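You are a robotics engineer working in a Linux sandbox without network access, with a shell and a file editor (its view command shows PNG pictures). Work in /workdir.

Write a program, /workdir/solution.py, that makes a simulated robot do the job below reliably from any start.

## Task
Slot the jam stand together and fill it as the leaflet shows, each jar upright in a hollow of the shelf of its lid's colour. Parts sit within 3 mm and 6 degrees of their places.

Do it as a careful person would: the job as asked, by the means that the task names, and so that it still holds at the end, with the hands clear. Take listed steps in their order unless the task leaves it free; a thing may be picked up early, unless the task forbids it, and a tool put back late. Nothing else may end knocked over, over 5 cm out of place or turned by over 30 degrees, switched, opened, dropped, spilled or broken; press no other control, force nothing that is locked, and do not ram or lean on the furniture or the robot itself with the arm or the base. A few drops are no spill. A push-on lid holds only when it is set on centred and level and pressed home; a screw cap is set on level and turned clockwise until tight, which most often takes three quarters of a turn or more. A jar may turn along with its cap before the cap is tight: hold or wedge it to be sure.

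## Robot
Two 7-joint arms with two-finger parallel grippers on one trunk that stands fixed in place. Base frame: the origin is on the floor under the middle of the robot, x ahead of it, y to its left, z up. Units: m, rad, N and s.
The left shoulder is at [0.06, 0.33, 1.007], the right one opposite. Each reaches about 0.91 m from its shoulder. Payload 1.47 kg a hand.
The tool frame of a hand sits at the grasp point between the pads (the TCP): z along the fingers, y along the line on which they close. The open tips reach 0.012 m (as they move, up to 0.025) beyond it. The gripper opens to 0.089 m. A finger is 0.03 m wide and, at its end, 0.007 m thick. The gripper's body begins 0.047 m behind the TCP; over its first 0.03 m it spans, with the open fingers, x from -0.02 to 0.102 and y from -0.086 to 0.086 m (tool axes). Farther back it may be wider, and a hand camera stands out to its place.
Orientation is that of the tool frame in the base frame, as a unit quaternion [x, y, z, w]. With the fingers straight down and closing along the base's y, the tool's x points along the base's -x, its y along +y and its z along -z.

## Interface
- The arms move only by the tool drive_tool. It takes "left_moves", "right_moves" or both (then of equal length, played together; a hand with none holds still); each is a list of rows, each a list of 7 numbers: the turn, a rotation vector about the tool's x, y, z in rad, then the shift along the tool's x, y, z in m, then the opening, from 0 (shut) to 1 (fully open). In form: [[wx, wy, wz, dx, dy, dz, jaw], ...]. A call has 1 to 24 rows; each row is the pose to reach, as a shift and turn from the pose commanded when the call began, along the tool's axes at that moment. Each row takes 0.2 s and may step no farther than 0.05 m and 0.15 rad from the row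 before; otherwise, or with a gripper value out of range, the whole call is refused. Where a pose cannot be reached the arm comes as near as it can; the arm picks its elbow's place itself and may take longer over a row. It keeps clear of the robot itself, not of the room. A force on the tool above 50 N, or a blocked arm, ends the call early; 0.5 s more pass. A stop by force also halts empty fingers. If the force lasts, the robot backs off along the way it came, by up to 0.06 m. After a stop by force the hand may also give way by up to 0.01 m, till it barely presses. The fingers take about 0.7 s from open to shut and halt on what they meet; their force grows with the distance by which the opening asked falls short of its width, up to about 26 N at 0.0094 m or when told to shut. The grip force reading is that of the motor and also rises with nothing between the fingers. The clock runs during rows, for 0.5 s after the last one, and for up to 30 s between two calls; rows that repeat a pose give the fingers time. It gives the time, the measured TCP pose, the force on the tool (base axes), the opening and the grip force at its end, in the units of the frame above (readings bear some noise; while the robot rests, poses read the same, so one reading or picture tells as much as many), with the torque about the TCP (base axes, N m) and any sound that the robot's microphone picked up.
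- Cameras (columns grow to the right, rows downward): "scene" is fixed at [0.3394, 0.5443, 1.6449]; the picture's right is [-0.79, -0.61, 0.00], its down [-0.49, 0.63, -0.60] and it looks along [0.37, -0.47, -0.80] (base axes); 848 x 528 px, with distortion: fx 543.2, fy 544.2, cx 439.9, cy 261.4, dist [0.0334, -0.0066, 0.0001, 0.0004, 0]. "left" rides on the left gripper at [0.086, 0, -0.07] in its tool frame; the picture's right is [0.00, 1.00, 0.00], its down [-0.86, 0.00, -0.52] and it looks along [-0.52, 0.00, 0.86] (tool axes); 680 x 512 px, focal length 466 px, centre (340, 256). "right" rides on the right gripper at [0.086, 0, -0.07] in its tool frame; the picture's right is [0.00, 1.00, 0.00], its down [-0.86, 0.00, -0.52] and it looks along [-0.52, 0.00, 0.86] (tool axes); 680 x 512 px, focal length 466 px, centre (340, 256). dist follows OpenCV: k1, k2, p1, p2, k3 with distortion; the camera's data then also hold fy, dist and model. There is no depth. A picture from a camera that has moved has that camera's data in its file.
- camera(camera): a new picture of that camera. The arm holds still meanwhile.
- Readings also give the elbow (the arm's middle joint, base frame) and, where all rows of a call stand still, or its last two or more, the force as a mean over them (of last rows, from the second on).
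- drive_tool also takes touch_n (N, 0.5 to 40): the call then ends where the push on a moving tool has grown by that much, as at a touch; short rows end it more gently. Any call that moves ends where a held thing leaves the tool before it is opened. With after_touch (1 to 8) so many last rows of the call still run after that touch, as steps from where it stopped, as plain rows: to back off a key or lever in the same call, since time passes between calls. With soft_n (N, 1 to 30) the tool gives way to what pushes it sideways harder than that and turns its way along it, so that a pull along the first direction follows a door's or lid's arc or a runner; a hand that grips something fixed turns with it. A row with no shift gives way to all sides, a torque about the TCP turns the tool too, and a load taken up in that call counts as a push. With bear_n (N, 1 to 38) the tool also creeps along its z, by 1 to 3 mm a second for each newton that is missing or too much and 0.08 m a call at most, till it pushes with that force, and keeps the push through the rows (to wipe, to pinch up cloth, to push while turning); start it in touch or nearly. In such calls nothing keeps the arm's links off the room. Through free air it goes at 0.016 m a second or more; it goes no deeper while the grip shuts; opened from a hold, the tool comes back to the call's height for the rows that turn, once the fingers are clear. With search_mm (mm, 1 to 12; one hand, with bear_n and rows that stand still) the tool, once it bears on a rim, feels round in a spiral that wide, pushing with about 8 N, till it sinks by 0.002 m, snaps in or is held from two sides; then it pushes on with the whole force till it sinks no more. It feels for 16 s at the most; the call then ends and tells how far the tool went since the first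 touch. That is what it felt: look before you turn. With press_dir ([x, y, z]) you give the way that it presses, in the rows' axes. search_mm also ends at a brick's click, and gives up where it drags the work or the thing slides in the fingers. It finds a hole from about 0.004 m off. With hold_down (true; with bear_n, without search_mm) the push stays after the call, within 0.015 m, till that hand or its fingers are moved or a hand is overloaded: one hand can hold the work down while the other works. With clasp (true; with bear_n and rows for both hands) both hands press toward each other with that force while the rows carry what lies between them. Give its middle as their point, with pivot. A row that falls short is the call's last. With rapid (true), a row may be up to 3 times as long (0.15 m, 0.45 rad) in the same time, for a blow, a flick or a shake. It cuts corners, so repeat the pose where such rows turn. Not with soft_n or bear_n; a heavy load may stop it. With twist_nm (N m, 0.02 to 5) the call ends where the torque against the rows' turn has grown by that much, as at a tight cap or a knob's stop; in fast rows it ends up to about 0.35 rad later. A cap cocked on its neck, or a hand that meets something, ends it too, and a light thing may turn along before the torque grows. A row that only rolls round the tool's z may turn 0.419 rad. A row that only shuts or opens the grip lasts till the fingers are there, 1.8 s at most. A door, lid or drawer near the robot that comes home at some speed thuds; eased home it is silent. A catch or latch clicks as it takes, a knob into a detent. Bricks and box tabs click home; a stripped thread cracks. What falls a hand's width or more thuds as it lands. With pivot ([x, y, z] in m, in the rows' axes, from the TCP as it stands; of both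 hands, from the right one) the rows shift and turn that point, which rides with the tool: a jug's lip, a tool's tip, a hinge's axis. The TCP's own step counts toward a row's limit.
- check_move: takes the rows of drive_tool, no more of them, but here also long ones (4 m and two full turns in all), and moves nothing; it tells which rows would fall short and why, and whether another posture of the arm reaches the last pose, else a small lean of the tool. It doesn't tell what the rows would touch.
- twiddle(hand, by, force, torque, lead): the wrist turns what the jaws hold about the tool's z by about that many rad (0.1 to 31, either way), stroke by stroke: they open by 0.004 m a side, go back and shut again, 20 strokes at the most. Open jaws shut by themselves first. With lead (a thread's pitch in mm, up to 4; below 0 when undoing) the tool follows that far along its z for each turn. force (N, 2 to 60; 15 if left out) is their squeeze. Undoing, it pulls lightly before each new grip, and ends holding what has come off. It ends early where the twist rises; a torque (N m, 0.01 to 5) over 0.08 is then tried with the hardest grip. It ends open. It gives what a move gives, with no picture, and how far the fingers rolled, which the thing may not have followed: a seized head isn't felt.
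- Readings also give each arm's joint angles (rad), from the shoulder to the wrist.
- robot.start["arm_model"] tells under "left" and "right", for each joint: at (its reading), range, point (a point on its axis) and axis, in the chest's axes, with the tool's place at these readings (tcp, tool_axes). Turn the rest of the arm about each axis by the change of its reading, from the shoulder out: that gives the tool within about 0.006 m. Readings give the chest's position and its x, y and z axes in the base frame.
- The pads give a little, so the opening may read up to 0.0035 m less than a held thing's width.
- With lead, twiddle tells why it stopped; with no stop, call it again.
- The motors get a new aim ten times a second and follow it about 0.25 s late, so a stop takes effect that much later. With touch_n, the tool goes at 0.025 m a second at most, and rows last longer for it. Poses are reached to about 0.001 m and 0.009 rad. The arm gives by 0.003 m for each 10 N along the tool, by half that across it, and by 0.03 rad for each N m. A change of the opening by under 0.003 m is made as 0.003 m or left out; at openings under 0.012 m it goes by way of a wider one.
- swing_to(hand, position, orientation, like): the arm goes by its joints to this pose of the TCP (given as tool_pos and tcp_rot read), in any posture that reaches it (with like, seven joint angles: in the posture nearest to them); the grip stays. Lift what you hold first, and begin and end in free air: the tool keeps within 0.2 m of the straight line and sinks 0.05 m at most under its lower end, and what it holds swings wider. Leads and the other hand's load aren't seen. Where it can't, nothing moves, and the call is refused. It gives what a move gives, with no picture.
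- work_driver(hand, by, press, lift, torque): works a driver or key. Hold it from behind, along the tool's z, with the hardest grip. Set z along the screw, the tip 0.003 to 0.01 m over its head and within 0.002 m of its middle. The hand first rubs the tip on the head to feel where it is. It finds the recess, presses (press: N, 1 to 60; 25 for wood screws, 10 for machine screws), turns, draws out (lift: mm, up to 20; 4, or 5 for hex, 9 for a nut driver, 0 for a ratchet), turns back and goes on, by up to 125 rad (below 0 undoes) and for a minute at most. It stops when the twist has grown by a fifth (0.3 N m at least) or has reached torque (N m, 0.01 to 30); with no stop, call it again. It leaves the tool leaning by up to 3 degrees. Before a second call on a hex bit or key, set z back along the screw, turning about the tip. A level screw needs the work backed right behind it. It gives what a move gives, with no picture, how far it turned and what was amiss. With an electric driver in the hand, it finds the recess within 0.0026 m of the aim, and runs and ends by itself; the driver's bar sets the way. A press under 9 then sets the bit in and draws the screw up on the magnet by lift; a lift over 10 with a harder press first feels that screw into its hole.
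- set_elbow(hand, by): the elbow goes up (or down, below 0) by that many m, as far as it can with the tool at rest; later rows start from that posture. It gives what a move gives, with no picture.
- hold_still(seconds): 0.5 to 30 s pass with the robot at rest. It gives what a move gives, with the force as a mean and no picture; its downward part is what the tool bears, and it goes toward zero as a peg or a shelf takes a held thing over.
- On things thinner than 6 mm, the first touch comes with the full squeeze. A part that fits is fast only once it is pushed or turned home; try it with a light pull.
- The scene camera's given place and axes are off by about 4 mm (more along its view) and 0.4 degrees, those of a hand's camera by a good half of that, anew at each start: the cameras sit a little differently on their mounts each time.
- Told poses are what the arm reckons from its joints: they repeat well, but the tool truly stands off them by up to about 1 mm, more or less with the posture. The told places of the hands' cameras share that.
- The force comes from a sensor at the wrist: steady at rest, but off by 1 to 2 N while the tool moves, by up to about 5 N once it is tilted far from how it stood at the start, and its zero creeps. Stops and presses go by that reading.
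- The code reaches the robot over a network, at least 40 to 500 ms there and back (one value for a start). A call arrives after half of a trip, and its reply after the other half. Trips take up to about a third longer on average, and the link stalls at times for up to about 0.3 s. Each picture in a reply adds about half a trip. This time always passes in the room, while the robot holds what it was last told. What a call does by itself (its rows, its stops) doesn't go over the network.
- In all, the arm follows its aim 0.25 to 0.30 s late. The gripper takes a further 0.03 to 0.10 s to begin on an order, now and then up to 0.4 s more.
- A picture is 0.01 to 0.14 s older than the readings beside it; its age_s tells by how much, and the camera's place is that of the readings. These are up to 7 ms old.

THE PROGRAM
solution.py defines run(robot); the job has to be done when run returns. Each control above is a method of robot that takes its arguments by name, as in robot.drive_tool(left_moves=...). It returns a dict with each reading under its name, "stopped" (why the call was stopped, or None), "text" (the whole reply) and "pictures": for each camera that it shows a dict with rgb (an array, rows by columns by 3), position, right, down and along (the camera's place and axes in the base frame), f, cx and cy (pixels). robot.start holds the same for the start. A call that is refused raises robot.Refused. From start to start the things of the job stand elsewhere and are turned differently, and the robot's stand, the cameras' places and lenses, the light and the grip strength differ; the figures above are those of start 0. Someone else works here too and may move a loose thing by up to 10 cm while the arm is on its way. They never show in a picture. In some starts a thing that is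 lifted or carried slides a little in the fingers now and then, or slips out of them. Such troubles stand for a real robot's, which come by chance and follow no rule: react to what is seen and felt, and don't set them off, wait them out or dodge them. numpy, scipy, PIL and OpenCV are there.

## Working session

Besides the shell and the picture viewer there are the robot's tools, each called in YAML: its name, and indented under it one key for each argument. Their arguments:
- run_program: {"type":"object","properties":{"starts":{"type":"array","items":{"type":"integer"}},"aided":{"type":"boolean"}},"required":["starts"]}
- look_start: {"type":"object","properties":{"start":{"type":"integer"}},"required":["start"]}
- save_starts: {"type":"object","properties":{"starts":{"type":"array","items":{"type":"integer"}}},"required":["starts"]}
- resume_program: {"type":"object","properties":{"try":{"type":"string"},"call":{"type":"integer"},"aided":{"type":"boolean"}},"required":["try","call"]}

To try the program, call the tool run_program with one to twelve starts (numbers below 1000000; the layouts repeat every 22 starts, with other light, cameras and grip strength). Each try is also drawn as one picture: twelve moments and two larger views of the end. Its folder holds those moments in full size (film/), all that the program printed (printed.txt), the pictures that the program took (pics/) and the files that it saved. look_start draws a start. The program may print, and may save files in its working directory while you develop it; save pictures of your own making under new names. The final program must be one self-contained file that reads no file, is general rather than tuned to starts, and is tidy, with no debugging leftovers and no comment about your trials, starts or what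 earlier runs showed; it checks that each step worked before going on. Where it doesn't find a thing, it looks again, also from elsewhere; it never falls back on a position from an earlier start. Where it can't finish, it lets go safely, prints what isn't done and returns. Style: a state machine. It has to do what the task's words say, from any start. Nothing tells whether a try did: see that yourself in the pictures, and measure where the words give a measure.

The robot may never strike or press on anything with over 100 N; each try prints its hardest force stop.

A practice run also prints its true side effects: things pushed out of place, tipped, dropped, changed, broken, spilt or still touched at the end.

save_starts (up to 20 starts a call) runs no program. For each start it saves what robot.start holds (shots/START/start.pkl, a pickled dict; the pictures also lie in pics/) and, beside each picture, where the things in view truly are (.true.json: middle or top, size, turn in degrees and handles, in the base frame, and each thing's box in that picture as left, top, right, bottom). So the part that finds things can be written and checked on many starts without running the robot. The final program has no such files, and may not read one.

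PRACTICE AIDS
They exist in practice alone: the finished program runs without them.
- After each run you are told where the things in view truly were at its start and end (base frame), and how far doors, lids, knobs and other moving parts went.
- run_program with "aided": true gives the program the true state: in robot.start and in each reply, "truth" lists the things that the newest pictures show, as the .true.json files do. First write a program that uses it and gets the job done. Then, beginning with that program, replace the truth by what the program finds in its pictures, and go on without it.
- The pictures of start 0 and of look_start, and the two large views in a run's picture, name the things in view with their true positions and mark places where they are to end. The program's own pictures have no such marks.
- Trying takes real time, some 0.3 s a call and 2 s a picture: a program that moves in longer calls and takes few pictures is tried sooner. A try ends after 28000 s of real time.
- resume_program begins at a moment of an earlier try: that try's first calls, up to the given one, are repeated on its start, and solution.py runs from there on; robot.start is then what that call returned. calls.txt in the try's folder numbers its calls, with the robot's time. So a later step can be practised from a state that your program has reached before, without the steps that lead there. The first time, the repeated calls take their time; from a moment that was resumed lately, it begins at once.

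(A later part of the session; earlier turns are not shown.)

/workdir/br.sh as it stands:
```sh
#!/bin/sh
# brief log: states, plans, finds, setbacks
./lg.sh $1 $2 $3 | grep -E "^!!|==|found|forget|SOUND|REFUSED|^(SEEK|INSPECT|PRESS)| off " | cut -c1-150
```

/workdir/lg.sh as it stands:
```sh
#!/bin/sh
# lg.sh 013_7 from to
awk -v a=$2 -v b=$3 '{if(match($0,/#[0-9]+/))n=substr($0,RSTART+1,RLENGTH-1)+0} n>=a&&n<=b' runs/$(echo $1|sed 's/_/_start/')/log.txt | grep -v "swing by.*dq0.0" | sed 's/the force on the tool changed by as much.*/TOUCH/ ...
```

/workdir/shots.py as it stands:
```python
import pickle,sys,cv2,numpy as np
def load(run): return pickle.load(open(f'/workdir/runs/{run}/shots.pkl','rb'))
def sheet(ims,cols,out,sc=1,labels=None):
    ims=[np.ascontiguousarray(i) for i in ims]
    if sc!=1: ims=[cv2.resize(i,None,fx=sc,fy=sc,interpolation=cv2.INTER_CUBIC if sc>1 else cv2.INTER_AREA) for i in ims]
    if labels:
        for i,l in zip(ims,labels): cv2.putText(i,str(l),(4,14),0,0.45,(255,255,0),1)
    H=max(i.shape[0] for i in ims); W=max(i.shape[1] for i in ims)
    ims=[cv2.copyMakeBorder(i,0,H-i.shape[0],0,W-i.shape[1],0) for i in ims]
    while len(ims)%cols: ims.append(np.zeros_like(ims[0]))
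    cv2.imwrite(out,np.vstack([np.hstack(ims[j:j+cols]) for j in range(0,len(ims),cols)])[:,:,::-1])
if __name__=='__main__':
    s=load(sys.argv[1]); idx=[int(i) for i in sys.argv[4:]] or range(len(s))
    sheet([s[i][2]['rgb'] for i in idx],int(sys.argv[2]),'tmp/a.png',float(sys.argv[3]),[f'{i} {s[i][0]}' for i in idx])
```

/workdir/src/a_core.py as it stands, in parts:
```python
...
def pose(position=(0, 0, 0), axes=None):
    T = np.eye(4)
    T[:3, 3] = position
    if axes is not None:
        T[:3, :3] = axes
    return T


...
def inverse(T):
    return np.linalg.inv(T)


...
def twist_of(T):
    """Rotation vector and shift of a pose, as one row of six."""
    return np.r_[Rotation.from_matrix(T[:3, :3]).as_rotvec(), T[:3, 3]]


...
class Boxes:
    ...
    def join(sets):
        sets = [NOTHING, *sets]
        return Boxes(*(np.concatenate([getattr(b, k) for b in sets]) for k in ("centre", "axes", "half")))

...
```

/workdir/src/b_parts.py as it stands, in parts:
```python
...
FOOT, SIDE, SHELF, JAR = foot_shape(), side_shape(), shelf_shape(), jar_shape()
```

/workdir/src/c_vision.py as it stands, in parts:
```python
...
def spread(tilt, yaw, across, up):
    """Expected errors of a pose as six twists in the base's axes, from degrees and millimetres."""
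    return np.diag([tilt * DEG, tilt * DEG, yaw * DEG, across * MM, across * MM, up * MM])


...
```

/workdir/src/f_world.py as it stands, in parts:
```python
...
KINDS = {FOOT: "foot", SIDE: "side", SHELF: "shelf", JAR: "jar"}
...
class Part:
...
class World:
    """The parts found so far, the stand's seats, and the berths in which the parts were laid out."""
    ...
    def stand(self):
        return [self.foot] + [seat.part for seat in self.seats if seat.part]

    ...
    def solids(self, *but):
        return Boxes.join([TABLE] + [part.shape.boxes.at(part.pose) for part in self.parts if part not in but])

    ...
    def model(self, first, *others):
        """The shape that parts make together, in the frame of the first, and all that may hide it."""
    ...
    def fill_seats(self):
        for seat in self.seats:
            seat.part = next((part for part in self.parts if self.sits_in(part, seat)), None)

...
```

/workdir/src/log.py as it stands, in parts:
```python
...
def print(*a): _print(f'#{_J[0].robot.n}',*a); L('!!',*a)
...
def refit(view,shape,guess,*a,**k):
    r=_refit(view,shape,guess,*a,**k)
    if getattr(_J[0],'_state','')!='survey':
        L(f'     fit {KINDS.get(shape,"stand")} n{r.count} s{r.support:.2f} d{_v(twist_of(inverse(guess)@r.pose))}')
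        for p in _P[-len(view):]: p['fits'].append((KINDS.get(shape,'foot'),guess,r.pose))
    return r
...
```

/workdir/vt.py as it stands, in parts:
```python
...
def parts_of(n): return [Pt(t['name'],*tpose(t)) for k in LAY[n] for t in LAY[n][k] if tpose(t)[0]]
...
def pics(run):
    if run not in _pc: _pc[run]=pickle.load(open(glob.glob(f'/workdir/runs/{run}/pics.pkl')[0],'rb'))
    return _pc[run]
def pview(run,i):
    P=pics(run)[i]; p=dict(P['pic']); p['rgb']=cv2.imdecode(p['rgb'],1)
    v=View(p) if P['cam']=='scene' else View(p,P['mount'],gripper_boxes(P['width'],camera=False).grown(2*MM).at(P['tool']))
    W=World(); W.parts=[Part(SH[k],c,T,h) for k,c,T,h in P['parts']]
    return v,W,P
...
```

```bash
cd /workdir && cat src/c_vision.py; cat vt.py
```

```text
# ---------------------------------------------------------------- pictures and edge fitting

class View:
    """One picture with its camera; `mount` corrects the told camera pose."""

    def __init__(self, picture, mount=np.eye(4), screens=NOTHING):
        u, _, vt = np.linalg.svd(np.array([picture[k] for k in ("right", "down", "along")]).T)
        self.told = pose(picture["position"], u @ vt)
        self.mount = mount
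        self.screens = screens
        self.focal = np.array([picture["f"], picture.get("fy", picture["f"])])
        self.middle = np.array([picture["cx"], picture["cy"]]) - 0.5
        self.radial = picture.get("dist", (0.0, 0.0))[:2]
        self.rgb = np.asarray(picture["rgb"], np.float32)
        self.image = np.log(cv2.GaussianBlur(self.rgb, (0, 0), 0.7) + 30)

    @property
    def camera(self):
        return self.told @ self.mount

    @property
    def eye(self):
        return self.camera[:3, 3]

    def project(self, points):
        local = apply(inverse(self.camera), points)
        flat = np.where(local[..., 2:] > 0.01, local[..., :2] / np.maximum(local[..., 2:], 0.01), 2.0)
        r2 = np.minimum((flat ** 2).sum(-1, keepdims=True), 1.5)
        return self.middle + self.focal * flat * (1 + self.radial[0] * r2 + self.radial[1] * r2 ** 2)

    def holds(self, pixels, border=4):
        return ((pixels > border) & (pixels < np.array(self.rgb.shape[1::-1]) - 1 - border)).all(-1)

    def shows(self, points, others=NOTHING):
        seen = self.holds(self.project(points))
        seen[seen] = ~Boxes.join([self.screens, others]).hide(self.eye, points[seen])
        return seen

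    def sample(self, pixels):
        grid = pixels.reshape(len(pixels), -1, 2).astype(np.float32)
        values = cv2.remap(self.image, grid, None, cv2.INTER_LINEAR, borderMode=cv2.BORDER_REPLICATE)
        return values.reshape(*pixels.shape[:-1], 3)


def visible_edges(view, shape, T, others):
    """The edges that stand out in the picture: outlines, and creases between two broad faces."""
    edges = shape.edges.at(T)
    sight = view.eye - edges.point
    distance = np.linalg.norm(sight, axis=1, keepdims=True)
    breadth = np.einsum("nki,ni->nk", edges.normals, sight) * edges.widths * view.focal[0] / distance ** 2
    mirroring = shape.glossy & (breadth.max(1) > 1.4) & (breadth.max(1) < 5)
    keep = (breadth.prod(1) < 0) & ~mirroring | (breadth.min(1) > 5)
    keep &= abs((edges.along * sight / distance).sum(1)) < 0.95
    keep[keep] = view.shows(edges.point[keep], others if shape.convex else Boxes.join([others, shape.boxes.at(T)]))
    return shape.edges.only(keep)


def seek_edges(view, edges, reach):
    """For each edge point: the nearest strong edge in the picture, its normal and its strength."""
    pixels = view.project(edges.point)
    along = view.project(edges.point + edges.along * MM) - pixels
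    along /= np.linalg.norm(along, axis=1, keepdims=True)
    normal = np.c_[along[:, 1], -along[:, 0]]
    steps = np.arange(-2 * reach - 3, 2 * reach + 4) / 2
    grid = (pixels[:, None, None] + steps[:, None, None] * normal[:, None, None]
            + np.arange(-2, 3)[:, None] * along[:, None, None])
    profile = np.exp(view.sample(grid)).mean(2)
    rise = (profile[:, 2:] - profile[:, :-2]) / profile.mean((1, 2), keepdims=True)
    slope = np.linalg.norm(rise, axis=2) * (rise.sum(2) * edges.tone[:, None] >= 0)
    before, here, after = slope[:, :-2], slope[:, 1:-1], slope[:, 2:]
    peak = here * ((here >= before) & (here > after))
    best = np.argmax(peak * np.exp(-(steps[2:-2] / reach) ** 2), 1)
    before, here, after, peak = (a[np.arange(len(best)), best] for a in (before, here, after, peak))
    offset = steps[2:-2][best] + np.clip(0.25 * (after - before) / (2 * here - before - after + 1e-9), -0.3, 0.3)
    return pixels + offset[:, None] * normal, normal, peak ** 2 / (peak ** 2 + 0.04 ** 2)


def spread(tilt, yaw, across, up):
    """Expected errors of a pose as six twists in the base's axes, from degrees and millimetres."""
    return np.diag([tilt * DEG, tilt * DEG, yaw * DEG, across * MM, across * MM, up * MM])


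def leverage(view, edges):
    """For each edge point, the level direction in which a shift of the part would show there."""
    across = np.cross(edges.along, edges.point - view.eye)
    return across[:, :2] / np.linalg.norm(across, axis=1, keepdims=True)


def firmness(view, shape, T, others):
    """How many visible edge points hold a shape in the level direction in which the fewest do."""
    pulls = leverage(view, visible_edges(view, shape, T, others).at(T))
    return np.linalg.eigvalsh(pulls.T @ pulls)[0]


@dataclass
class Fit:
    """A measured pose, the share of its `count` edge points that agree, and the weight of its twists."""
    pose: np.ndarray
    support: float = 0.0
    count: int = 0
    information: np.ndarray = None

    @property
    def evidence(self):
        return self.support * self.count / (self.count + 10)

    @property
    def proof(self):
        """How many more points agree than would by chance."""
        return (self.support - 0.5) * self.count


def fit(views, shape, guess, doubt, others=NOTHING, reaches=(8, 5, 3, 2, 2), draw=np.zeros(6)):
    """Lay a shape's edges on the pictures, beginning `draw` times the expected errors off the guess."""
    doubt = adjoint(pose(axes=guess[:3, :3].T)) @ doubt
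    prior = np.linalg.inv(doubt @ doubt.T)
    T = guess @ from_twist(doubt @ draw)
    for reach in reaches:
        seen = [(view, visible_edges(view, shape, T, others)) for view in views]
        seen = [(view, edges) for view, edges in seen if len(edges.point) >= 12]
        if not seen:
            return Fit(guess)
        found, normal, strength = map(np.concatenate, zip(*(seek_edges(v, edges.at(T), reach) for v, edges in seen)))

        def misfit(P):
            return ((np.concatenate([v.project(apply(P, edges.point)) for v, edges in seen]) - found) * normal).sum(1)

        error = misfit(T)
        J = np.array([misfit(T @ from_twist(step)) - error for step in np.eye(6) * 1e-5]).T / 1e-5
        for scale in (0.7, 0.45, 0.3, 0.3):
            weight = strength / (1 + (error / (scale * reach + 0.3)) ** 2) ** 2
            information = J.T @ (weight[:, None] * J)
            pull = J.T @ (weight * error) + prior @ twist_of(inverse(guess) @ T)
            T = T @ from_twist(-np.linalg.solve(information + prior, pull))
            error = misfit(T)
    zoom = np.concatenate([v.focal[0] / np.linalg.norm(edges.at(T).point - v.eye, axis=1) for v, edges in seen])
    agree = strength * (abs(error) < np.maximum(1.2, 0.25 * MM * zoom))
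    pulls = (np.concatenate([leverage(v, edges.at(T)) for v, edges in seen]) @ polygon(0, 0, 1, 36).T) ** 2
    weakest = ((agree @ pulls + 2) / (pulls.sum(0) + 2)).min()
    return Fit(T, min(agree.mean(), weakest + 0.15), len(found), information)


def refit(views, shape, guess, doubt, others, starts=12, reaches=(8, 5, 3, 2, 2)):
    """A fit that starts again from round the guess where it fails to take hold."""
    best = fit(views, shape, guess, doubt, others, reaches)
    for draw in np.random.default_rng(0).normal(size=(starts, 6)):
        if best.support > 0.78 or not best.count:
            break
        other = fit(views, shape, guess, doubt, others, reaches, draw)
        if other.support > best.support + 0.08:
            best = other
    return best


MOUNT_SPREAD = np.array([0.005, 0.005, 0.005, 3 * MM, 3 * MM, 5 * MM])
ARM_SPREAD = np.array([0.0006, 0.0006, 0.0006, 0.3 * MM, 0.3 * MM, 0.3 * MM])


def calibrate(sightings):
    """The mount that brings one camera's sightings (view, part, fit) of level parts into agreement."""
    views = list(dict.fromkeys(view for view, _, _ in sightings))
    parts = list(dict.fromkeys(part for _, part, _ in sightings))
    spread = np.r_[MOUNT_SPREAD, np.tile(ARM_SPREAD, len(views)), np.ones(3 * len(parts))]
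    normal, pull = np.diag(spread ** -2), np.zeros(len(spread))
    for view, part, seen in sightings:
        in_camera = inverse(view.camera) @ seen.pose
        v, p = 6 + 6 * views.index(view), 6 + 6 * len(views) + 3 * parts.index(part)
        J = np.zeros((6, len(spread)))
        J[:, :6] = J[:, v:v + 6] = adjoint(inverse(in_camera))
        J[2:5, p:p + 3] = -np.eye(3)
        normal += J.T @ seen.information @ J
        pull += J.T @ seen.information @ twist_of(inverse(view.told @ in_camera) @ part.pose)
    return from_twist(np.linalg.solve(normal, pull)[:6])


# ---------------------------------------------------------------- searching a picture

class EdgeMaps:
    """How well pictures, laid flat on planes of some heights, show edges of each direction."""

    def __init__(self, views, area, cell, radius, others):
        self.views, self.cell, self.others = views, cell, others
        self.rim = int(radius / cell) + 2
        ticks = (np.arange(low - self.rim * cell, high + self.rim * cell, cell) for low, high in zip(*area))
        self.xy = np.stack(np.meshgrid(*ticks, indexing="ij"), -1)
        self.planes = {}

    def flatten(self, view, z):
        """Where the plane is seen, the gradient's squares, and the gradient of brightness."""
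        points = np.dstack([self.xy, np.full(self.xy.shape[:2], z)])
        pixels = view.project(points).astype(np.float32)
        blur = 0.4 * self.cell * view.focal[0] / max(view.eye[2] - z, 0.05)
        flat = cv2.remap(cv2.GaussianBlur(view.image, (0, 0), blur), pixels, None, cv2.INTER_LINEAR)
        sparse = points[::3, ::3]
        seen = view.shows(sparse.reshape(-1, 3), self.others).reshape(sparse.shape[:2])
        seen = seen.repeat(3, 0).repeat(3, 1)[:len(flat), :flat.shape[1]] & view.holds(pixels)
        gx, gy = np.gradient(flat, axis=(0, 1))
        squares = np.array([np.einsum("ijc,ijc->ij", a, b) for a, b in ((gx, gx), (gx, gy), (gy, gy))])
        return seen, *(seen * squares / (squares[0] + squares[2] + 0.07 ** 2)), gx.sum(2), gy.sum(2)

    def plane(self, storey):
        """Maps for 16 directions of edges that are brighter on their left, then for 8 of either tone."""
        if storey not in self.planes:
            total, count = np.zeros((16, *self.xy.shape[:2]), np.float32), np.float32(0.3)
            for view in self.views:
                seen, xx, xy, yy, gx, gy = self.flatten(view, storey * self.cell)
                count = count + seen
                for sector, (y, x) in enumerate(np.float32(polygon(0, 0, 1, 16)[:8] * (1, -1))):
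                    strength = (x * x * xx + 2 * x * y * xy + y * y * yy) ** 2
                    rising = strength * (x * gx + y * gy > 0)
                    total[sector] += rising
                    total[sector + 8] += strength - rising
            self.planes[storey] = ((np.concatenate([total, total[:8] + total[8:]]) + 0.1) / count * 255).astype(np.uint8)
        return self.planes[storey]

    def score(self, edges):
        """Mean strength of the edges, for each place of the area that they may be shifted to."""
        sector = np.round(np.arctan2(edges.along[:, 1], edges.along[:, 0]) * 8 / np.pi).astype(int)
        layers = np.where(edges.tone == 0, 16 + sector % 8, (sector + 8 * (edges.tone < 0)) % 16)
        cells = np.round(edges.point / self.cell).astype(int) + (self.rim, self.rim, 0)
        rows, columns = (size - 2 * self.rim for size in self.xy.shape[:2])
        total = np.zeros((rows, columns), np.uint16)
        for (i, j, storey), layer in zip(cells.tolist(), layers.tolist()):
            total += self.plane(storey)[layer, i:i + rows, j:j + columns]
        return total / np.float32(255 * len(cells))


def plan_view(shape, attitude, most=110):
    """A sample of the near-level edges that show from straight above."""
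    edges = shape.edges.at(attitude)
    rise = edges.normals[..., 2]
    sharp = (rise.min(1) < 0.1) | (edges.widths.min(1) > MM)
    edges = edges.only((rise.max(1) >= 0.1) & sharp & (abs(edges.along[:, 2]) < 0.8))
    if not shape.convex:
        edges = edges.only(~shape.boxes.at(attitude).hide(attitude[:3, 3] + 10 * UP, edges.point))
    return edges.only(np.random.default_rng(0).permutation(len(edges.point))[:most])


def search(maps, shape, attitudes, yaws, most):
    """Likeliest poses of a shape that rests in one of the attitudes, turned and shifted on the level."""
    places = maps.xy[maps.rim:-maps.rim, maps.rim:-maps.rim]
    best, choice, trials = np.zeros(places.shape[:2], np.float32), np.zeros(places.shape[:2], int), []
    for attitude in attitudes:
        edges = plan_view(shape, attitude)
        for turning in (level(0, 0, 0, yaw) for yaw in yaws):
            score = maps.score(edges.at(turning))
            choice[score > best] = len(trials)
            best = np.maximum(best, score)
            trials.append(turning @ attitude)
    poses = []
    while len(poses) < most and best.max() > 0.37:
        peak = np.unravel_index(best.argmax(), best.shape)
        poses.append(level(*places[peak], 0) @ trials[choice[peak]])
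        best[abs(places - places[peak]).max(2) < 0.017] = 0
    return poses
import sys,pickle,time
sys.path.insert(0,'/workdir')
import glob
for f in sorted(glob.glob('/workdir/src/[a-z]_*.py')): exec(open(f).read())
from shots import load,sheet
np.set_printoptions(precision=2,suppress=True,linewidth=170)
LAY=pickle.load(open('/workdir/layouts.pkl','rb'))
N10=(0,1,2,5,8,9,11,14,15,17,18,20)
def tpose(t):
    n=t['name']; c=t['centre']
    if 'foot' in n: return FOOT,level(c[0],c[1],t['foot_top_z'][1],t['yaw']*DEG)
    if 'side' in n: return SIDE,level(c[0],c[1],t['foot_top_z'][0]+0.012,t['yaw']*DEG)
    if 'shelf' in n: return SHELF,level(c[0],c[1],t['foot_top_z'][1],t['yaw']*DEG)
    if 'jam jar' in n: return JAR,level(c[0],c[1],t['foot_top_z'][1],0)
    return None,None
def draw(view,shape,T,im=None,sc=2,others=Boxes.of([]),col=(0,255,0),found=True):
    if im is None: im=cv2.resize(view.rgb.astype(np.uint8),None,fx=sc,fy=sc,interpolation=cv2.INTER_CUBIC)
    e=visible_edges(view,shape,T,others).at(T)
    if not len(e.point): return im
    p=view.project(e.point); f,n,s=seek_edges(view,e,3)
    for a,b,w in zip(p,f,s):
        ok=np.linalg.norm(a-b)<1.2 and w>0.5
        cv2.circle(im,tuple(np.round(((a+0.5)*sc-0.5)*16).astype(int)),16,col if ok or not found else (255,0,0),-1,cv2.LINE_AA,4)
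    return im
MOUNT=pose((0.0852,0,-0.0705),np.array([[0,1,0],[-0.8558,0,-0.5173],[-0.5173,0,0.8558]]).T)
def mkview(sh,mount=np.eye(4),w=0.089):
    v=View(sh[2],mount)
    if 'dist' in sh[2] or sh[0]=='scene': v.hand='scene'; return v
    tool=v.told@inverse(MOUNT)
    v.hand=min(('left','right'),key=lambda h:np.linalg.norm(np.array(sh[1][h+'_tool_pos'])-tool[:3,3]))
    w=sh[1][v.hand+'_gripper_width']; v.tool=pose(sh[1][v.hand+'_tool_pos'],Rotation.from_quat(sh[1][v.hand+'_tcp_rot']).as_matrix())
    b=Boxes.join([pad_boxes(w),hand_boxes(w)]).at(tool)
    b=Boxes(*(np.delete(a,[6,7],0) for a in vars(b).values())); b.half=b.half+0.003; v.screens=b
    return v
class Pt:
    def __init__(s,name,shape,pose): s.name,s.shape,s.pose=name,shape,pose
GROUND=Boxes.of([(0,2e3,-2e3,2e3,700,749)]); RACK=Boxes.of([(0,2e3,-2e3,2e3,700,767.5)])
def parts_of(n): return [Pt(t['name'],*tpose(t)) for k in LAY[n] for t in LAY[n][k] if tpose(t)[0]]
def oth(parts,p): return Boxes.join([RACK if p.shape is SIDE else GROUND]+[q.shape.boxes.at(q.pose) for q in parts if q is not p])
def calibrated(n):
    s=load(f'010_start{n}'); views=[mkview(x) for x in s]; parts=parts_of(n); mounts={}
    for h in ('left','right'):
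        vs=[v for v in views if v.hand==h]
        for it in range(2):
            S=[]
            for v in vs:
                for p in parts:
                    if p.shape in (FOOT,SHELF):
                        f=fit(v,p.shape,p.pose,(.02,.02,.1,.01,.01,.01),oth(parts,p),reaches=(8,5,3,2,2) if it==0 else (4,2,2))
                        if f.support>0.8 and f.count>120: S.append((v,p,f))
            m=calibrate(S)
            for v in vs: v.mount=m
        mounts[h]=m
    return s,views,parts,mounts
def loaded(n):
    M=pickle.load(open('/workdir/tmp/mounts.pkl','rb'))[n]; s=load(f'010_start{n}'); views=[mkview(x) for x in s]
    for v,x in zip(views,s): v.mount=M.get(v.hand,np.eye(4)); v.tag=x[0]
    return views,parts_of(n)
SH={v:k for k,v in KINDS.items()}
_pc={}
def pics(run):
    if run not in _pc: _pc[run]=pickle.load(open(glob.glob(f'/workdir/runs/{run}/pics.pkl')[0],'rb'))
    return _pc[run]
def pview(run,i):
    P=pics(run)[i]; p=dict(P['pic']); p['rgb']=cv2.imdecode(p['rgb'],1)
    v=View(p) if P['cam']=='scene' else View(p,P['mount'],gripper_boxes(P['width'],camera=False).grown(2*MM).at(P['tool']))
    W=World(); W.parts=[Part(SH[k],c,T,h) for k,c,T,h in P['parts']]
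    return v,W,P
def pdraw(run,i,sc=1):
    v,W,P=pview(run,i); im=cv2.resize(v.rgb.astype(np.uint8),None,fx=sc,fy=sc,interpolation=cv2.INTER_CUBIC)
    for k,g,T in P['fits']:
        c=[p for p in W.parts if p.shape is SH[k]]
        if c: im=draw(v,SH[k],T,im,sc,W.model(min(c,key=lambda p:gap(p.pose,g)[0]))[1])
    return im
```

```bash
cd /workdir && cat pv.py; cat > tmp/c1.py <<'E'
import sys; sys.path.insert(0,'/workdir')
from vt import *
run=sys.argv[1]; lay=int(run.split('start')[1])%22
parts=parts_of(lay)
P=pics(run)
for hand in ('right','left'):
    idx=[i for i,p in enumerate(P) if p['state']=='survey' and p['cam']==hand]
    final=[p['mount'] for p in P if p['cam']==hand][-1]
    print(hand,idx,twist_of(final)*1e3)
    for i in idx:
        v,W,_=pview(run,i); v.mount=final
        W=World(); W.parts=[Part(p.shape,None,p.pose) for p in parts]
        out=[]
        for p in W.parts:
            f=refit([v],p.shape,p.pose,spread(1,5,10,10) if p.shape is not JAR else spread(.1,.1,3,4),W.solids(p))
            if f.count>40 and p.shape is not SIDE: out.append(f'{KINDS[p.shape]} n{f.count} s{f.support:.2f} {np.round((f.pose[:3,3]-p.pose[:3,3])*1e3,1)}')
        print(' ',i,' | '.join(out[:5]))
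E
python3 tmp/c1.py 026_start30; python3 pv.py 3 1 026_30:0,1,2,3,4,28
```

```text
exec(open('/workdir/vt.py').read())
cols=int(sys.argv[1]); sc=float(sys.argv[2]); it=[(a.split(':')[0],int(i)) for a in sys.argv[3:] for i in a.split(':')[1].split(',')]
it=[(r.replace('_','_start') if 'start' not in r else r,i) for r,i in it]
sheet([pdraw(r,i,sc) for r,i in it],cols,'/workdir/tmp/a.png',1,[f"{r}:{i} {pics(r)[i]['state']}" for r,i in it])
right [0, 1, 2, 3, 4] [-4.53 -1.82  2.26  0.47 -0.46 -2.38]
  0 foot n164 s0.98 [-1.2 -1.4 -0.6] | jar n142 s0.85 [-1.4 -1.6  1.8] | jar n142 s0.87 [-1.5 -1.5  1. ] | jar n143 s0.81 [-0.8 -1.1 -0.5] | jar n117 s0.88 [-0.5 -1.1 -1.4]
  1 foot n322 s0.97 [-1.1 -1.2 -0.1] | jar n118 s0.89 [-0.4 -0.6  2.3] | jar n96 s0.73 [-1.  -1.3  0.2] | jar n117 s0.96 [-0.7 -0.7  2.2] | jar n143 s0.83 [-0.5 -1.1  1.3]
  2 foot n333 s0.97 [-1.1 -1.6  0.1] | jar n142 s0.89 [-0.8 -1.1  1.5] | jar n86 s0.84 [-0.5 -1.2  2.1] | jar n142 s0.88 [-0.3 -1.8  0.9] | jar n71 s0.77 [-0.8 -0.9  1.1]
  3 foot n335 s0.97 [-1.7 -1.4  0.1] | jar n49 s0.95 [-0.8 -1.4  0.8] | jar n78 s0.84 [-0.5 -0.8  0.8] | jar n142 s0.87 [-1.2 -0.7  0.7]
  4 foot n333 s0.97 [-1.  -1.4 -0.1] | jar n61 s0.84 [-1.2 -0.8  1.1] | jar n53 s0.80 [-0.5 -1.4  1. ] | jar n48 s0.79 [-1.2 -0.2  1.9]
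left [5, 6, 7, 8, 9] [ 1.2   1.1  -1.36  1.98  1.12  2.9 ]
  5 foot n193 s0.96 [-0.6 -0.8  0.1] | shelf n314 s0.96 [-0.2 -0.5 -0.6] | shelf n264 s0.96 [-0.2 -0.7 -0.4] | shelf n314 s0.94 [-0.2 -0.5 -0.5]
  6 foot n220 s0.92 [-0.5 -2.3 -2.9] | shelf n256 s0.96 [-0.2 -0.3 -0.1] | shelf n292 s0.88 [-0.1 -0.2  0.2] | jar n45 s0.82 [ 0.2 -0.8  0.4]
  7 shelf n314 s0.97 [-0.1 -0.2 -0.1] | shelf n260 s0.97 [-0.1 -0.4  0.1] | shelf n261 s0.95 [-0.  -0.1  0.2]
  8 shelf n314 s0.97 [ 0.3 -0.4  0.1] | shelf n261 s0.97 [ 0.3 -0.6  0.2] | shelf n251 s0.95 [ 0.3 -0.3  0.4]
  9 shelf n314 s0.97 [-0.3 -0.3 -0.1] | shelf n261 s0.97 [-0.2 -0.5  0.2] | shelf n248 s0.95 [-0.3 -0.2  0.1]
```

View /workdir/tmp/a.png

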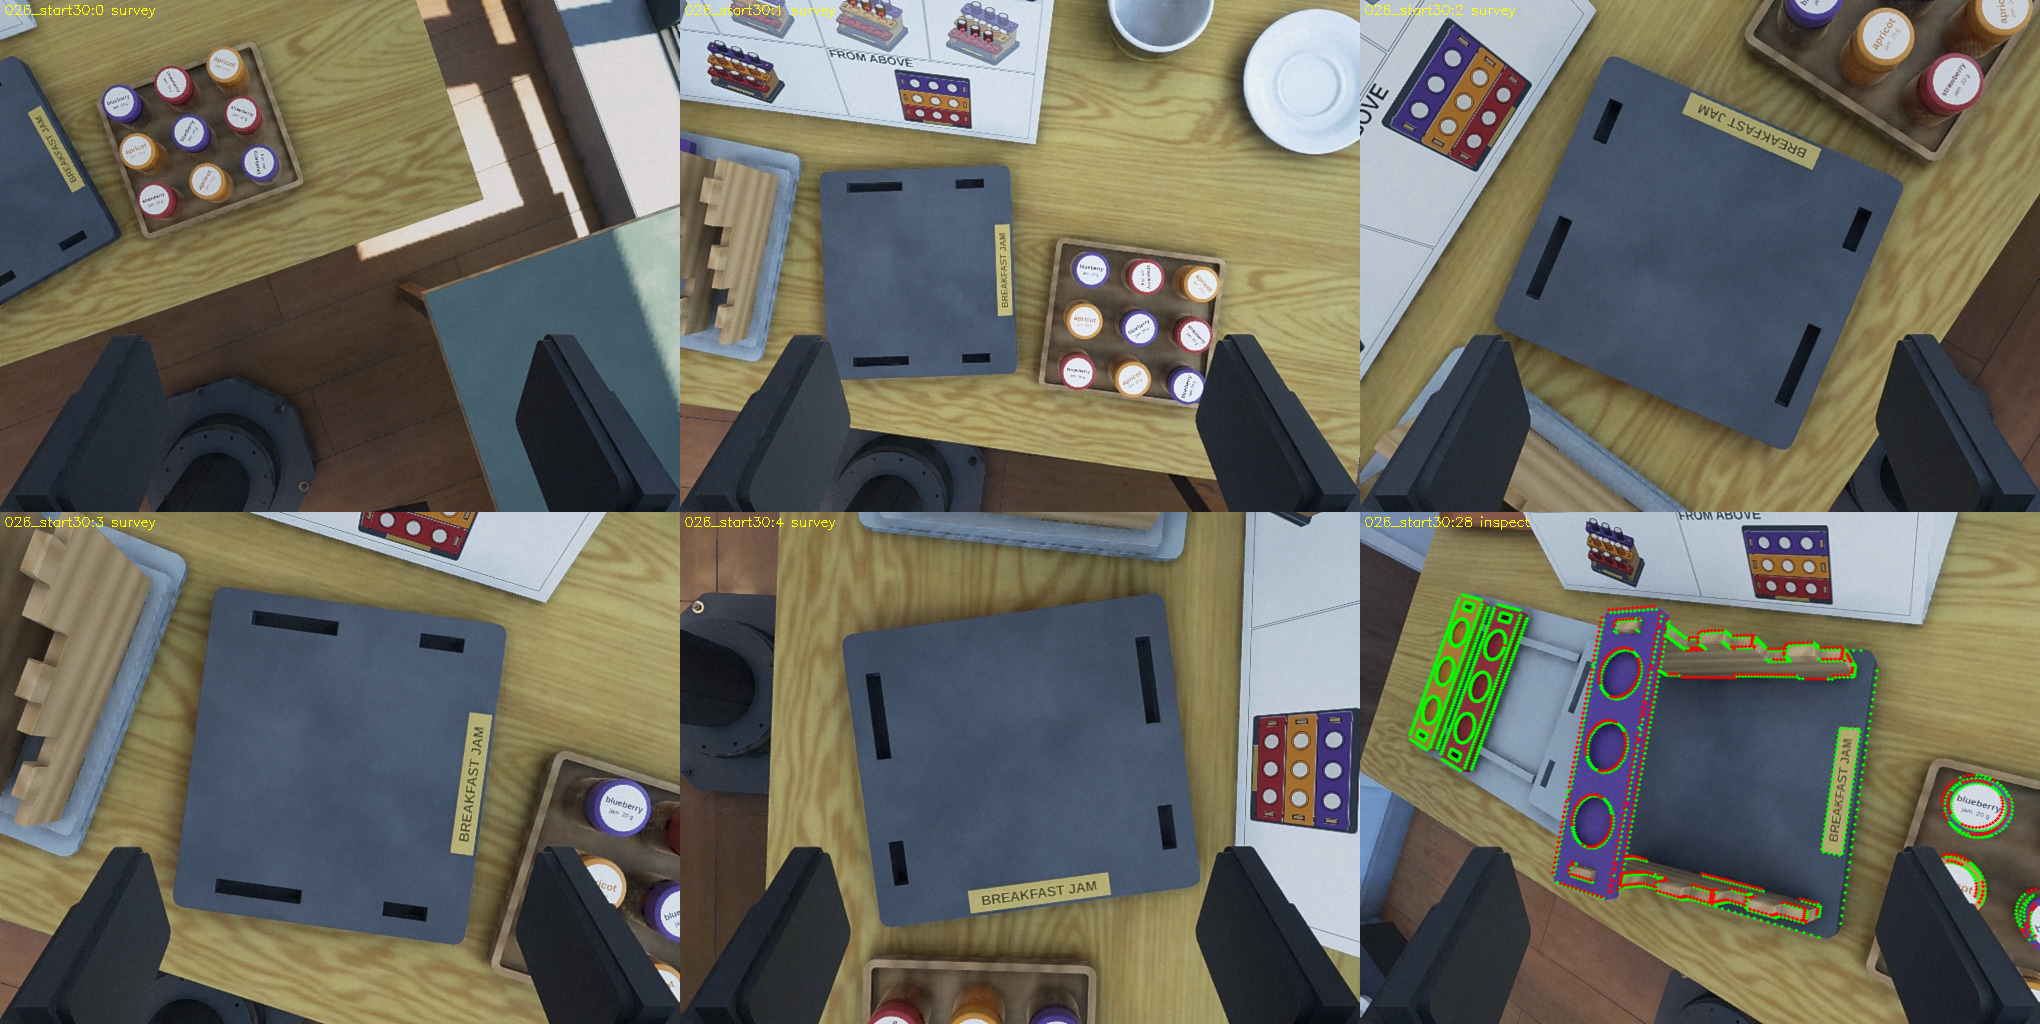

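```bash
cd /workdir && cat > tmp/c2.py <<'E'
import sys; sys.path.insert(0,'/workdir')
from vt import *
run=sys.argv[1]; lay=int(run.split('start')[1])%22
foot=[p for p in parts_of(lay) if p.shape is FOOT][0]
for i in map(int,sys.argv[2:]):
    v,W,P=pview(run,i)
    W.fill_seats()
    shape,cover=W.model(*W.stand())
    f=refit([v],shape,W.foot.pose,spread(1,2,5,5),cover)
    g=refit([v],FOOT,W.foot.pose,spread(1,2,5,5),W.cover(W.foot))
    print(i,P['cam'],P['state'],'age',P['pic'].get('age_s'),f'stand n{f.count} s{f.support:.2f}',twist_of(inverse(foot.pose)@f.pose)*1e3,f' foot s{g.support:.2f}',twist_of(inverse(foot.pose)@g.pose)*1e3)
E
python3 tmp/c2.py 026_start30 27 28 29 30 36 37 38 39 40 41 42 43; cat src/e_arm.py
```

```text
27 left check age 0.046 stand n485 s0.91 [ -0.6    6.44 -11.55  -0.36  -0.29  -0.33]  foot s0.95 [  9.46   4.4  -12.76  -0.23  -0.24   0.69]
28 right inspect age 0.051 stand n861 s0.83 [  4.15   0.1  -12.24  -2.38  -2.05  -2.02]  foot s0.87 [-15.2   10.08  -7.53  -2.81  -1.08  -5.16]
29 right inspect age 0.019 stand n725 s0.90 [ -1.48   1.74 -10.53  -3.73  -4.19  -2.24]  foot s0.68 [ -6.    15.09 -11.09  -3.4   -4.66  -4.82]
30 right inspect age 0.033 stand n805 s0.82 [ 0.62 -0.52 -3.23 -1.33  0.88 -0.11]  foot s0.81 [16.26  4.01 -4.77 -1.95 -3.38 -4.04]
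36 left check age 0.021 stand n788 s0.85 [ 4.48  3.08 -8.66 -0.12 -0.18  0.44]  foot s0.00 [-0.04  0.04 -7.43 -0.31 -0.21  0.4 ]
37 right inspect age 0.028 stand n1086 s0.91 [  0.21   4.86 -10.02  -1.94  -1.84  -0.67]  foot s0.89 [-10.07   4.14  -9.49  -2.12  -1.68  -2.18]
38 right inspect age 0.026 stand n922 s0.94 [ -3.89   7.56 -11.99  -4.1   -3.65  -1.03]  foot s0.84 [ 5.96 -5.08 -6.32 13.1  -3.89 -0.56]
39 right inspect age 0.048 stand n860 s0.90 [ 0.04  3.27 -6.01 -1.34  1.11  0.08]  foot s0.83 [-3.67  3.72 -4.18 -1.64  1.1   0.16]
40 right press age 0.048 stand n537 s0.89 [-1.2   0.23 -7.86 -0.92 -0.66  0.46]  foot s0.97 [21.12  2.53 -9.89 -0.92 -0.75  2.52]
41 right inspect age 0.05 stand n1085 s0.91 [  2.82  -1.73 -10.25  -2.4   -1.98  -0.28]  foot s0.93 [-10.37   4.18  -9.2   -2.38  -1.68  -2.55]
42 right inspect age 0.019 stand n923 s0.95 [-4.4   2.52 -9.4  -4.47 -3.15 -1.24]  foot s0.67 [ 3.23 -2.23 -7.69 -4.42 -3.32 -1.  ]
43 right inspect age 0.047 stand n858 s0.91 [ 1.01 -0.34 -2.85 -1.75  0.92  0.68]  foot s0.83 [-3.32  3.57 -4.52 -1.62  0.85  0.7 ]


# ---------------------------------------------------------------- one arm

SQUEEZE = 10 * MM


class Setback(Exception):
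    """A step has not worked out."""


class FellShort(Setback):
    """The arm has not reached a pose in the posture that it came in."""


def require(condition, trouble):
    if not condition:
        raise Setback(trouble)


class Arm:
    """Drives one arm and keeps its readings; `aim` is the pose last commanded, `grip` the width of its load."""

    def __init__(self, robot, hand):
        self.robot, self.hand = robot, hand
        self.kinematics = Kinematics(robot.start["arm_model"][hand], np.array(robot.start["chest position"]))
        side = np.sign(self.kinematics.shoulder[1])
        self.rest = pose((0.33, 0.58 * side, 1.15), hand_down(0.7 * side))
        self.mount, self.calibrated = np.eye(4), False
        self.note(robot.start)
        self.aim, self.opening, self.grip = self.pose, FULL_OPENING, None
        self.first_view = View(robot.start["pictures"][hand])
        self.camera_place = inverse(self.pose) @ self.first_view.told

    def note(self, reply):
        place, quaternion, self.width, self.joints = (
            reply[f"{self.hand}_{name}"] for name in ("tool_pos", "tcp_rot", "gripper_width", "joint angles"))
        self.pose = pose(place, Rotation.from_quat(quaternion).as_matrix())

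    def holding(self):
        return self.grip is not None and abs(self.width - self.grip) < 4 * MM

    def drive(self, waypoints, pace=0.04, **touch):
        """Move through the poses, or only up to a touch where one is asked for."""
        path = []
        for A, B in zip([self.aim, *waypoints], waypoints):
            distance, angle = gap(A, B)
            count = int(max(distance / pace, angle / 0.14)) + 1
            path += [blend(A, B, (k + 1) / count) for k in range(count)]
        for first in range(0, len(path), 24):
            leg = path[first:first + 24]
            rows = [[*twist_of(inverse(self.aim) @ T).tolist(), self.opening / FULL_OPENING] for T in leg]
            reply = self.robot.drive_tool(**{f"{self.hand}_moves": rows}, **touch)
            self.note(reply)
            passed = (blend(A, B, k / 50) for A, B in zip([self.aim, *leg], leg) for k in range(51))
            self.aim = min(passed, key=self.distance) if reply["stopped"] else leg[-1]
            if self.distance(self.aim) > 8 * MM:
                self.aim = self.pose
                if not reply["stopped"]:
                    raise FellShort("the arm fell short")
            require(self.grip is None or self.holding(), "the part left the fingers")
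            if reply["stopped"]:
                require(touch, "the move was stopped")
                return

    def distance(self, T):
        return np.dot(gap(T, self.pose), (1, 0.1))

    def shift(self, vector, **options):
        self.drive([moved(self.aim, vector)], **options)

    def rise(self, height):
        """Go up by that much, or as far as the arm can."""
        steps = np.linspace(0, height, 2 + int(height / 0.03))[1:] if height > 0 else []
        with contextlib.suppress(Setback):
            self.drive([self.kinematics.within_reach(moved(self.aim, step * UP)) for step in steps])

    def close_on(self, grasp):
        """Shut the fingers; where they don't find the grasp's width, open them again and return False."""
        self.set_opening(max(grasp.width - SQUEEZE, 0.0))
        self.grip = grasp.width
        if not self.holding():
            self.set_opening(grasp.opening)
        return self.holding()

    def set_opening(self, opening):
        self.opening, self.grip = opening, None
        self.drive([self.aim, self.aim])

    def swing(self, T, joints):
        """Go by the joints to a pose that is given in absolute terms; False if the robot refuses."""
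        try:
            self.note(self.robot.swing_to(hand=self.hand, position=T[:3, 3].tolist(), like=list(map(float, joints)),
                                          orientation=Rotation.from_matrix(T[:3, :3]).as_quat().tolist()))
        except self.robot.Refused:
            return False
        self.aim = T if self.distance(T) < 8 * MM else self.pose
        return True

    def high_above(self, goal):
        return self.kinematics.within_reach(moved(goal, max(SWING_HEIGHT - goal[2, 3], 0) * UP))

    def swing_over(self, goal):
        """Rise and go by the joints to a high goal, or to high above a low one, in the posture that suits it."""
        above = self.high_above(goal)
        posture = self.kinematics.best(goal) or self.kinematics.best(above)
        self.rise(SWING_HEIGHT - self.aim[2, 3])
        return posture and self.pose[2, 3] > SWING_HEIGHT - 0.04 and self.swing(above, posture[1])

    def turn_over(self, goal):
        """Swing over; where the robot refuses, go there in rows that turn the joints evenly."""
        if not self.swing_over(goal):
            posture = self.kinematics.best(self.high_above(goal))
            require(posture, "the place is out of reach")
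            self.drive([self.high_above(self.kinematics.tool_at(joints))
                        for joints in np.linspace(self.joints, posture[1], 20)])

    def settle(self):
        """Command the aim anew, so that no error of relative moves remains."""
        self.swing(self.aim, self.joints)

    def twisted(self):
        posture = self.kinematics.best(self.aim)
        return posture is None or abs(posture[1] - self.joints).max() > 1.6

    def outlook(self, tool, picture=None):
        """The camera's view from a tool pose; without a picture it only tells what would show."""
        view = copy.copy(self.first_view) if picture is None else View(picture)
        if picture is None:
            view.told = tool @ self.camera_place
        view.mount, view.screens = self.mount, gripper_boxes(self.width, camera=False).grown(2 * MM).at(tool)
        return view

    def look(self):
        return self.outlook(self.pose, self.robot.camera(camera=self.hand)["pictures"][self.hand])
```

```bash
cd /workdir && ./br.sh 026_30 186 420 | cut -c1-150 | head -90; ./lg.sh 026_30 187 197 | cut -c1-150 | tail -22
```

```text
  off si[2.6 0.0 0.8] si[1.2 -0.2 0.6] sh[0.9 -0.3 -1.4] sh[0.7 -0.5 -1.3]
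  == red shelf left cost 1.7 lean 30 at[-2.3 -24.0 23.5] w10 from[601.1 341.8 769.1] to[665.1 -104.9 816.3] 
!! APPROACH: the red shelf is not where it was
     forget red shelf [602.4 341.0 771.2]
SEEK #198 t399
     found red shelf at[602.1 340.5 772.4] z[0.0 -0.3 100.0]
  == red shelf left cost 2.1 lean 30 at[-2.3 -24.0 23.5] w10 from[602.0 340.5 772.4] to[665.1 -104.9 816.6] 
  off sh[0.6 -0.4 0.3]
INSPECT #232 t487
  off si[-11.3 2.8 0.7] si[-12.7 2.4 0.4] sh[-12.2 2.6 -1.5] sh[-12.5 2.6 -1.6] sh[-12.5 2.5 0.1]
PRESS #244 t510
!! press [('12.3', 'purple shelf', 1)]
INSPECT #256 t545
  off si[-10.1 2.6 0.6] si[-11.8 2.3 0.3] sh[-11.7 2.3 -1.6] sh[-12.3 2.3 -0.5]
  == purple shelf left cost 0.4 lean 0 at[0.0 0.0 12.6] w58 from[629.8 12.5 878.8] to[629.8 12.5 873.5] 
  off sh[-10.7 2.2 -1.2]
INSPECT #296 t620
  off si[-8.3 -0.1 0.2] si[-9.9 -0.5 -0.1] sh[-9.3 -0.4 -1.7] sh[-10.1 -0.2 -2.0] sh[-10.6 -0.2 -1.0]
PRESS #308 t645
!! press [('9.3', 'purple shelf', 1)]
INSPECT #316 t672
  off si[12.9 0.6 -0.4] si[3.4 1.2 0.0] sh[11.8 1.3 -3.5] sh[8.5 1.0 -3.0] sh[5.8 0.5 -1.8]
PRESS #325 t694
!! press [('11.8', 'purple shelf', -1)]
INSPECT #333 t716
     forget purple shelf [638.4 14.6 871.4]
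  off si[-11.0 1.7 0.3]
SEEK #341 t734
     forget side [554.6 -75.9 772.7]
     forget side [738.6 -17.6 772.4]
     found purple shelf at[630.1 12.3 872.2] z[0.3 0.0 100.0]
SEEK #353 t788
SEEK #363 t838
SEEK #373 t889
SEEK #381 t934
SEEK #387 t976
SEEK #395 t1022
     found side at[555.0 -75.3 770.0] z[2.5 0.8 100.0]
SEEK #402 t1067
SEEK #414 t1124
     fit jar n208 s0.70 d[3.7 1.9 0.0 -0.9 4.1 2.3]
     fit jar n261 s0.69 d[1.0 -1.5 -0.0 -0.8 3.9 1.8]
     fit side n383 s0.60 d[0.0 9.8 7.4 -1.0 0.0 -0.0]
     fit side n376 s0.71 d[0.0 2.1 -3.1 -0.5 0.0 -0.0]
     fit shelf n451 s0.96 d[-0.2 -5.3 -5.5 0.0 -0.6 0.3]
  off si[2.6 0.0 0.8] si[1.2 -0.2 0.6] sh[0.9 -0.3 -1.4] sh[0.7 -0.5 -1.3]
PLAN #187 t368
  == red shelf left cost 1.7 lean 30 at[-2.3 -24.0 23.5] w10 from[601.1 341.8 769.1] to[665.1 -104.9 816.3] 
APPROACH #187 t368
  #188 t380 r n2  at[554.6 52.2 1100.3] err[0.4 -0.5 0.3] F[0.5 -0.3 0.2] w88.8  
  #189 t383 r swing by[-224.6 -632.1 49.7] dq1.8 off0.0 
  #190 t385 r n5  at[330.2 -580.2 1150.3] err[0.2 -0.2 0.3] F[0.2 -0.5 0.1] w88.8  
  #191 t388 l swing by[270.8 -261.4 -50.1] dq0.9 off0.6 
  #192 t392 l n14  at[600.6 318.2 902.9] err[-0.3 0.1 0.1] F[0.4 -0.5 -0.4] w21.6  [-0.1 0.1 0.1 2.4 -0.2 0.2 0.3]
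  #194 pic 44 left
     fit shelf n216 s0.86 d[0.4 -2.0 -8.9 1.2 -0.9 2.1]
  #195 t396 l n9  at[602.4 316.6 816.8] err[0.5 -0.4 -0.0] F[0.3 -0.1 -0.2] w21.6  [0.1 0.3 -0.1 2.4 -0.5 -0.1 0.6]
  #196 pic 45 left
     fit shelf n177 s0.68 d[0.2 -0.8 -0.2 0.5 -0.0 0.7]
!! APPROACH: the red shelf is not where it was
RECOVER #196 t396
  #197 t398 l n2  at[602.3 316.9 817.1] err[0.4 -0.1 0.3] F[0.1 -0.1 -0.3] w21.6  
```

```bash
cd /workdir && ./br.sh 026_23 120 520 | grep -v "== .* jar" | grep -v "off ja" | cut -c1-150 | head -60; ./lg.sh 026_23 172 180 | cut -c1-150 | grep -v "fit "; grep -n "pic .*" runs/026_start23/log.txt | sed -n 37,52p | tr '\n' ' '
```

```text
  off si[-0.6 -0.2 -0.3] si[-1.9 -0.3 0.1] sh[-1.3 0.2 -0.8]
  == orange shelf left cost 0.7 lean 0 at[0.0 -21.0 19.5] w16 from[373.5 445.7 773.3] to[495.5 -30.2 845.2] 
  off sh[-0.5 -0.2 0.7]
INSPECT #160 t286
  off si[-2.3 -0.1 -0.3] si[-1.3 -0.4 0.1] sh[-1.7 0.1 -0.8] sh[-0.9 -0.1 0.6]
PRESS #172 t305
!! press [('1.7', 'purple shelf', 1)]
INSPECT #181 t325
  off si[-2.9 -0.2 -0.4] si[-1.9 -0.5 0.1] sh[-2.3 -0.0 -0.8] sh[-1.4 -0.1 0.5]
PRESS #189 t340
!! press [('2.3', 'purple shelf', 1)]
INSPECT #198 t360
  off si[-3.6 -0.2 -0.1] si[-2.6 -0.5 0.4] sh[-3.0 0.0 -0.4] sh[-1.8 -0.0 0.8]
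PRESS #206 t375
!! press [('3.0', 'purple shelf', 1)]
INSPECT #215 t395
  off si[-3.1 -0.4 -0.2] si[-2.4 -0.5 0.4] sh[-2.8 -0.1 -0.5] sh[-1.6 -0.0 0.8]
  == red shelf left cost 0.8 lean 0 at[0.0 -21.0 19.5] w16 from[389.5 358.9 773.2] to[488.8 30.3 817.3] 
  off sh[-1.1 -0.1 -0.3]
INSPECT #253 t459
  off si[-3.6 -0.2 -0.3] si[-3.1 -0.5 0.2] sh[-3.2 -0.0 -0.6] sh[-1.8 0.0 0.6] sh[-1.2 -0.1 -0.3]
INSPECT #496 t877
  off si[-4.4 -0.3 -0.2] si[-3.6 -0.4 0.3] sh[-3.9 -0.1 -0.4] sh[-2.4 -0.3 0.7] sh[-1.4 -0.3 -0.7] ja[-3.6 -0.5 0.1] ja[-4.2 0.1 0.0] ja[-4.3 -0.1 0.0
!! Not done: more than 3 mm off: purple shelf
!! t 904.9 MB 427
  #172 pic 39 right
  off si[-2.3 -0.1 -0.3] si[-1.3 -0.4 0.1] sh[-1.7 0.1 -0.8] sh[-0.9 -0.1 0.6]
PRESS #172 t305
!! press [('1.7', 'purple shelf', 1)]
  #174 t316 r n30  at[622.3 -77.5 968.9] err[-0.5 0.0 0.5] F[-0.9 -0.2 0.2] w0.0  [0.4 0.5 0.1 1.3 -0.0 1.3 -1.2]
  #176 pic 40 right
  #177 t319 r n7  at[622.4 -77.8 913.2] err[-0.3 -0.0 -0.1] F[-0.8 -0.1 0.2] w0.0  
  #178 t321 r n1 T3 at[622.6 -77.8 889.3] err[-0.1 -0.0 1.0] F[-1.2 -0.1 2.6] w0.0  
  #179 t322 r n1 T10 at[618.0 -78.4 889.2] err[0.2 -0.1 0.9] F[0.6 -0.4 2.4] w0.0  
  #180 t323 r n1  at[621.7 -77.8 889.2] err[-1.0 -0.0 0.9] F[-2.2 -1.0 3.8] w0.0  
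255:  #160 pic 36 left 265:  #166 pic 37 right 267:  #168 pic 38 right 271:  #172 pic 39 right 304:  #176 pic 40 right 313:  #183 pic 41 right 315:  #185 pic 42 right 319:  #189 pic 43 right 352:  #193 pic 44 right 361:  #200 pic 45 right 363:  #202 pic 46 right 367:  #206 pic 47 right 400:  #210 pic 48 right 409:  #217 pic 49 right 411:  #219 pic 50 right 415:  #223 pic 51 right 
```

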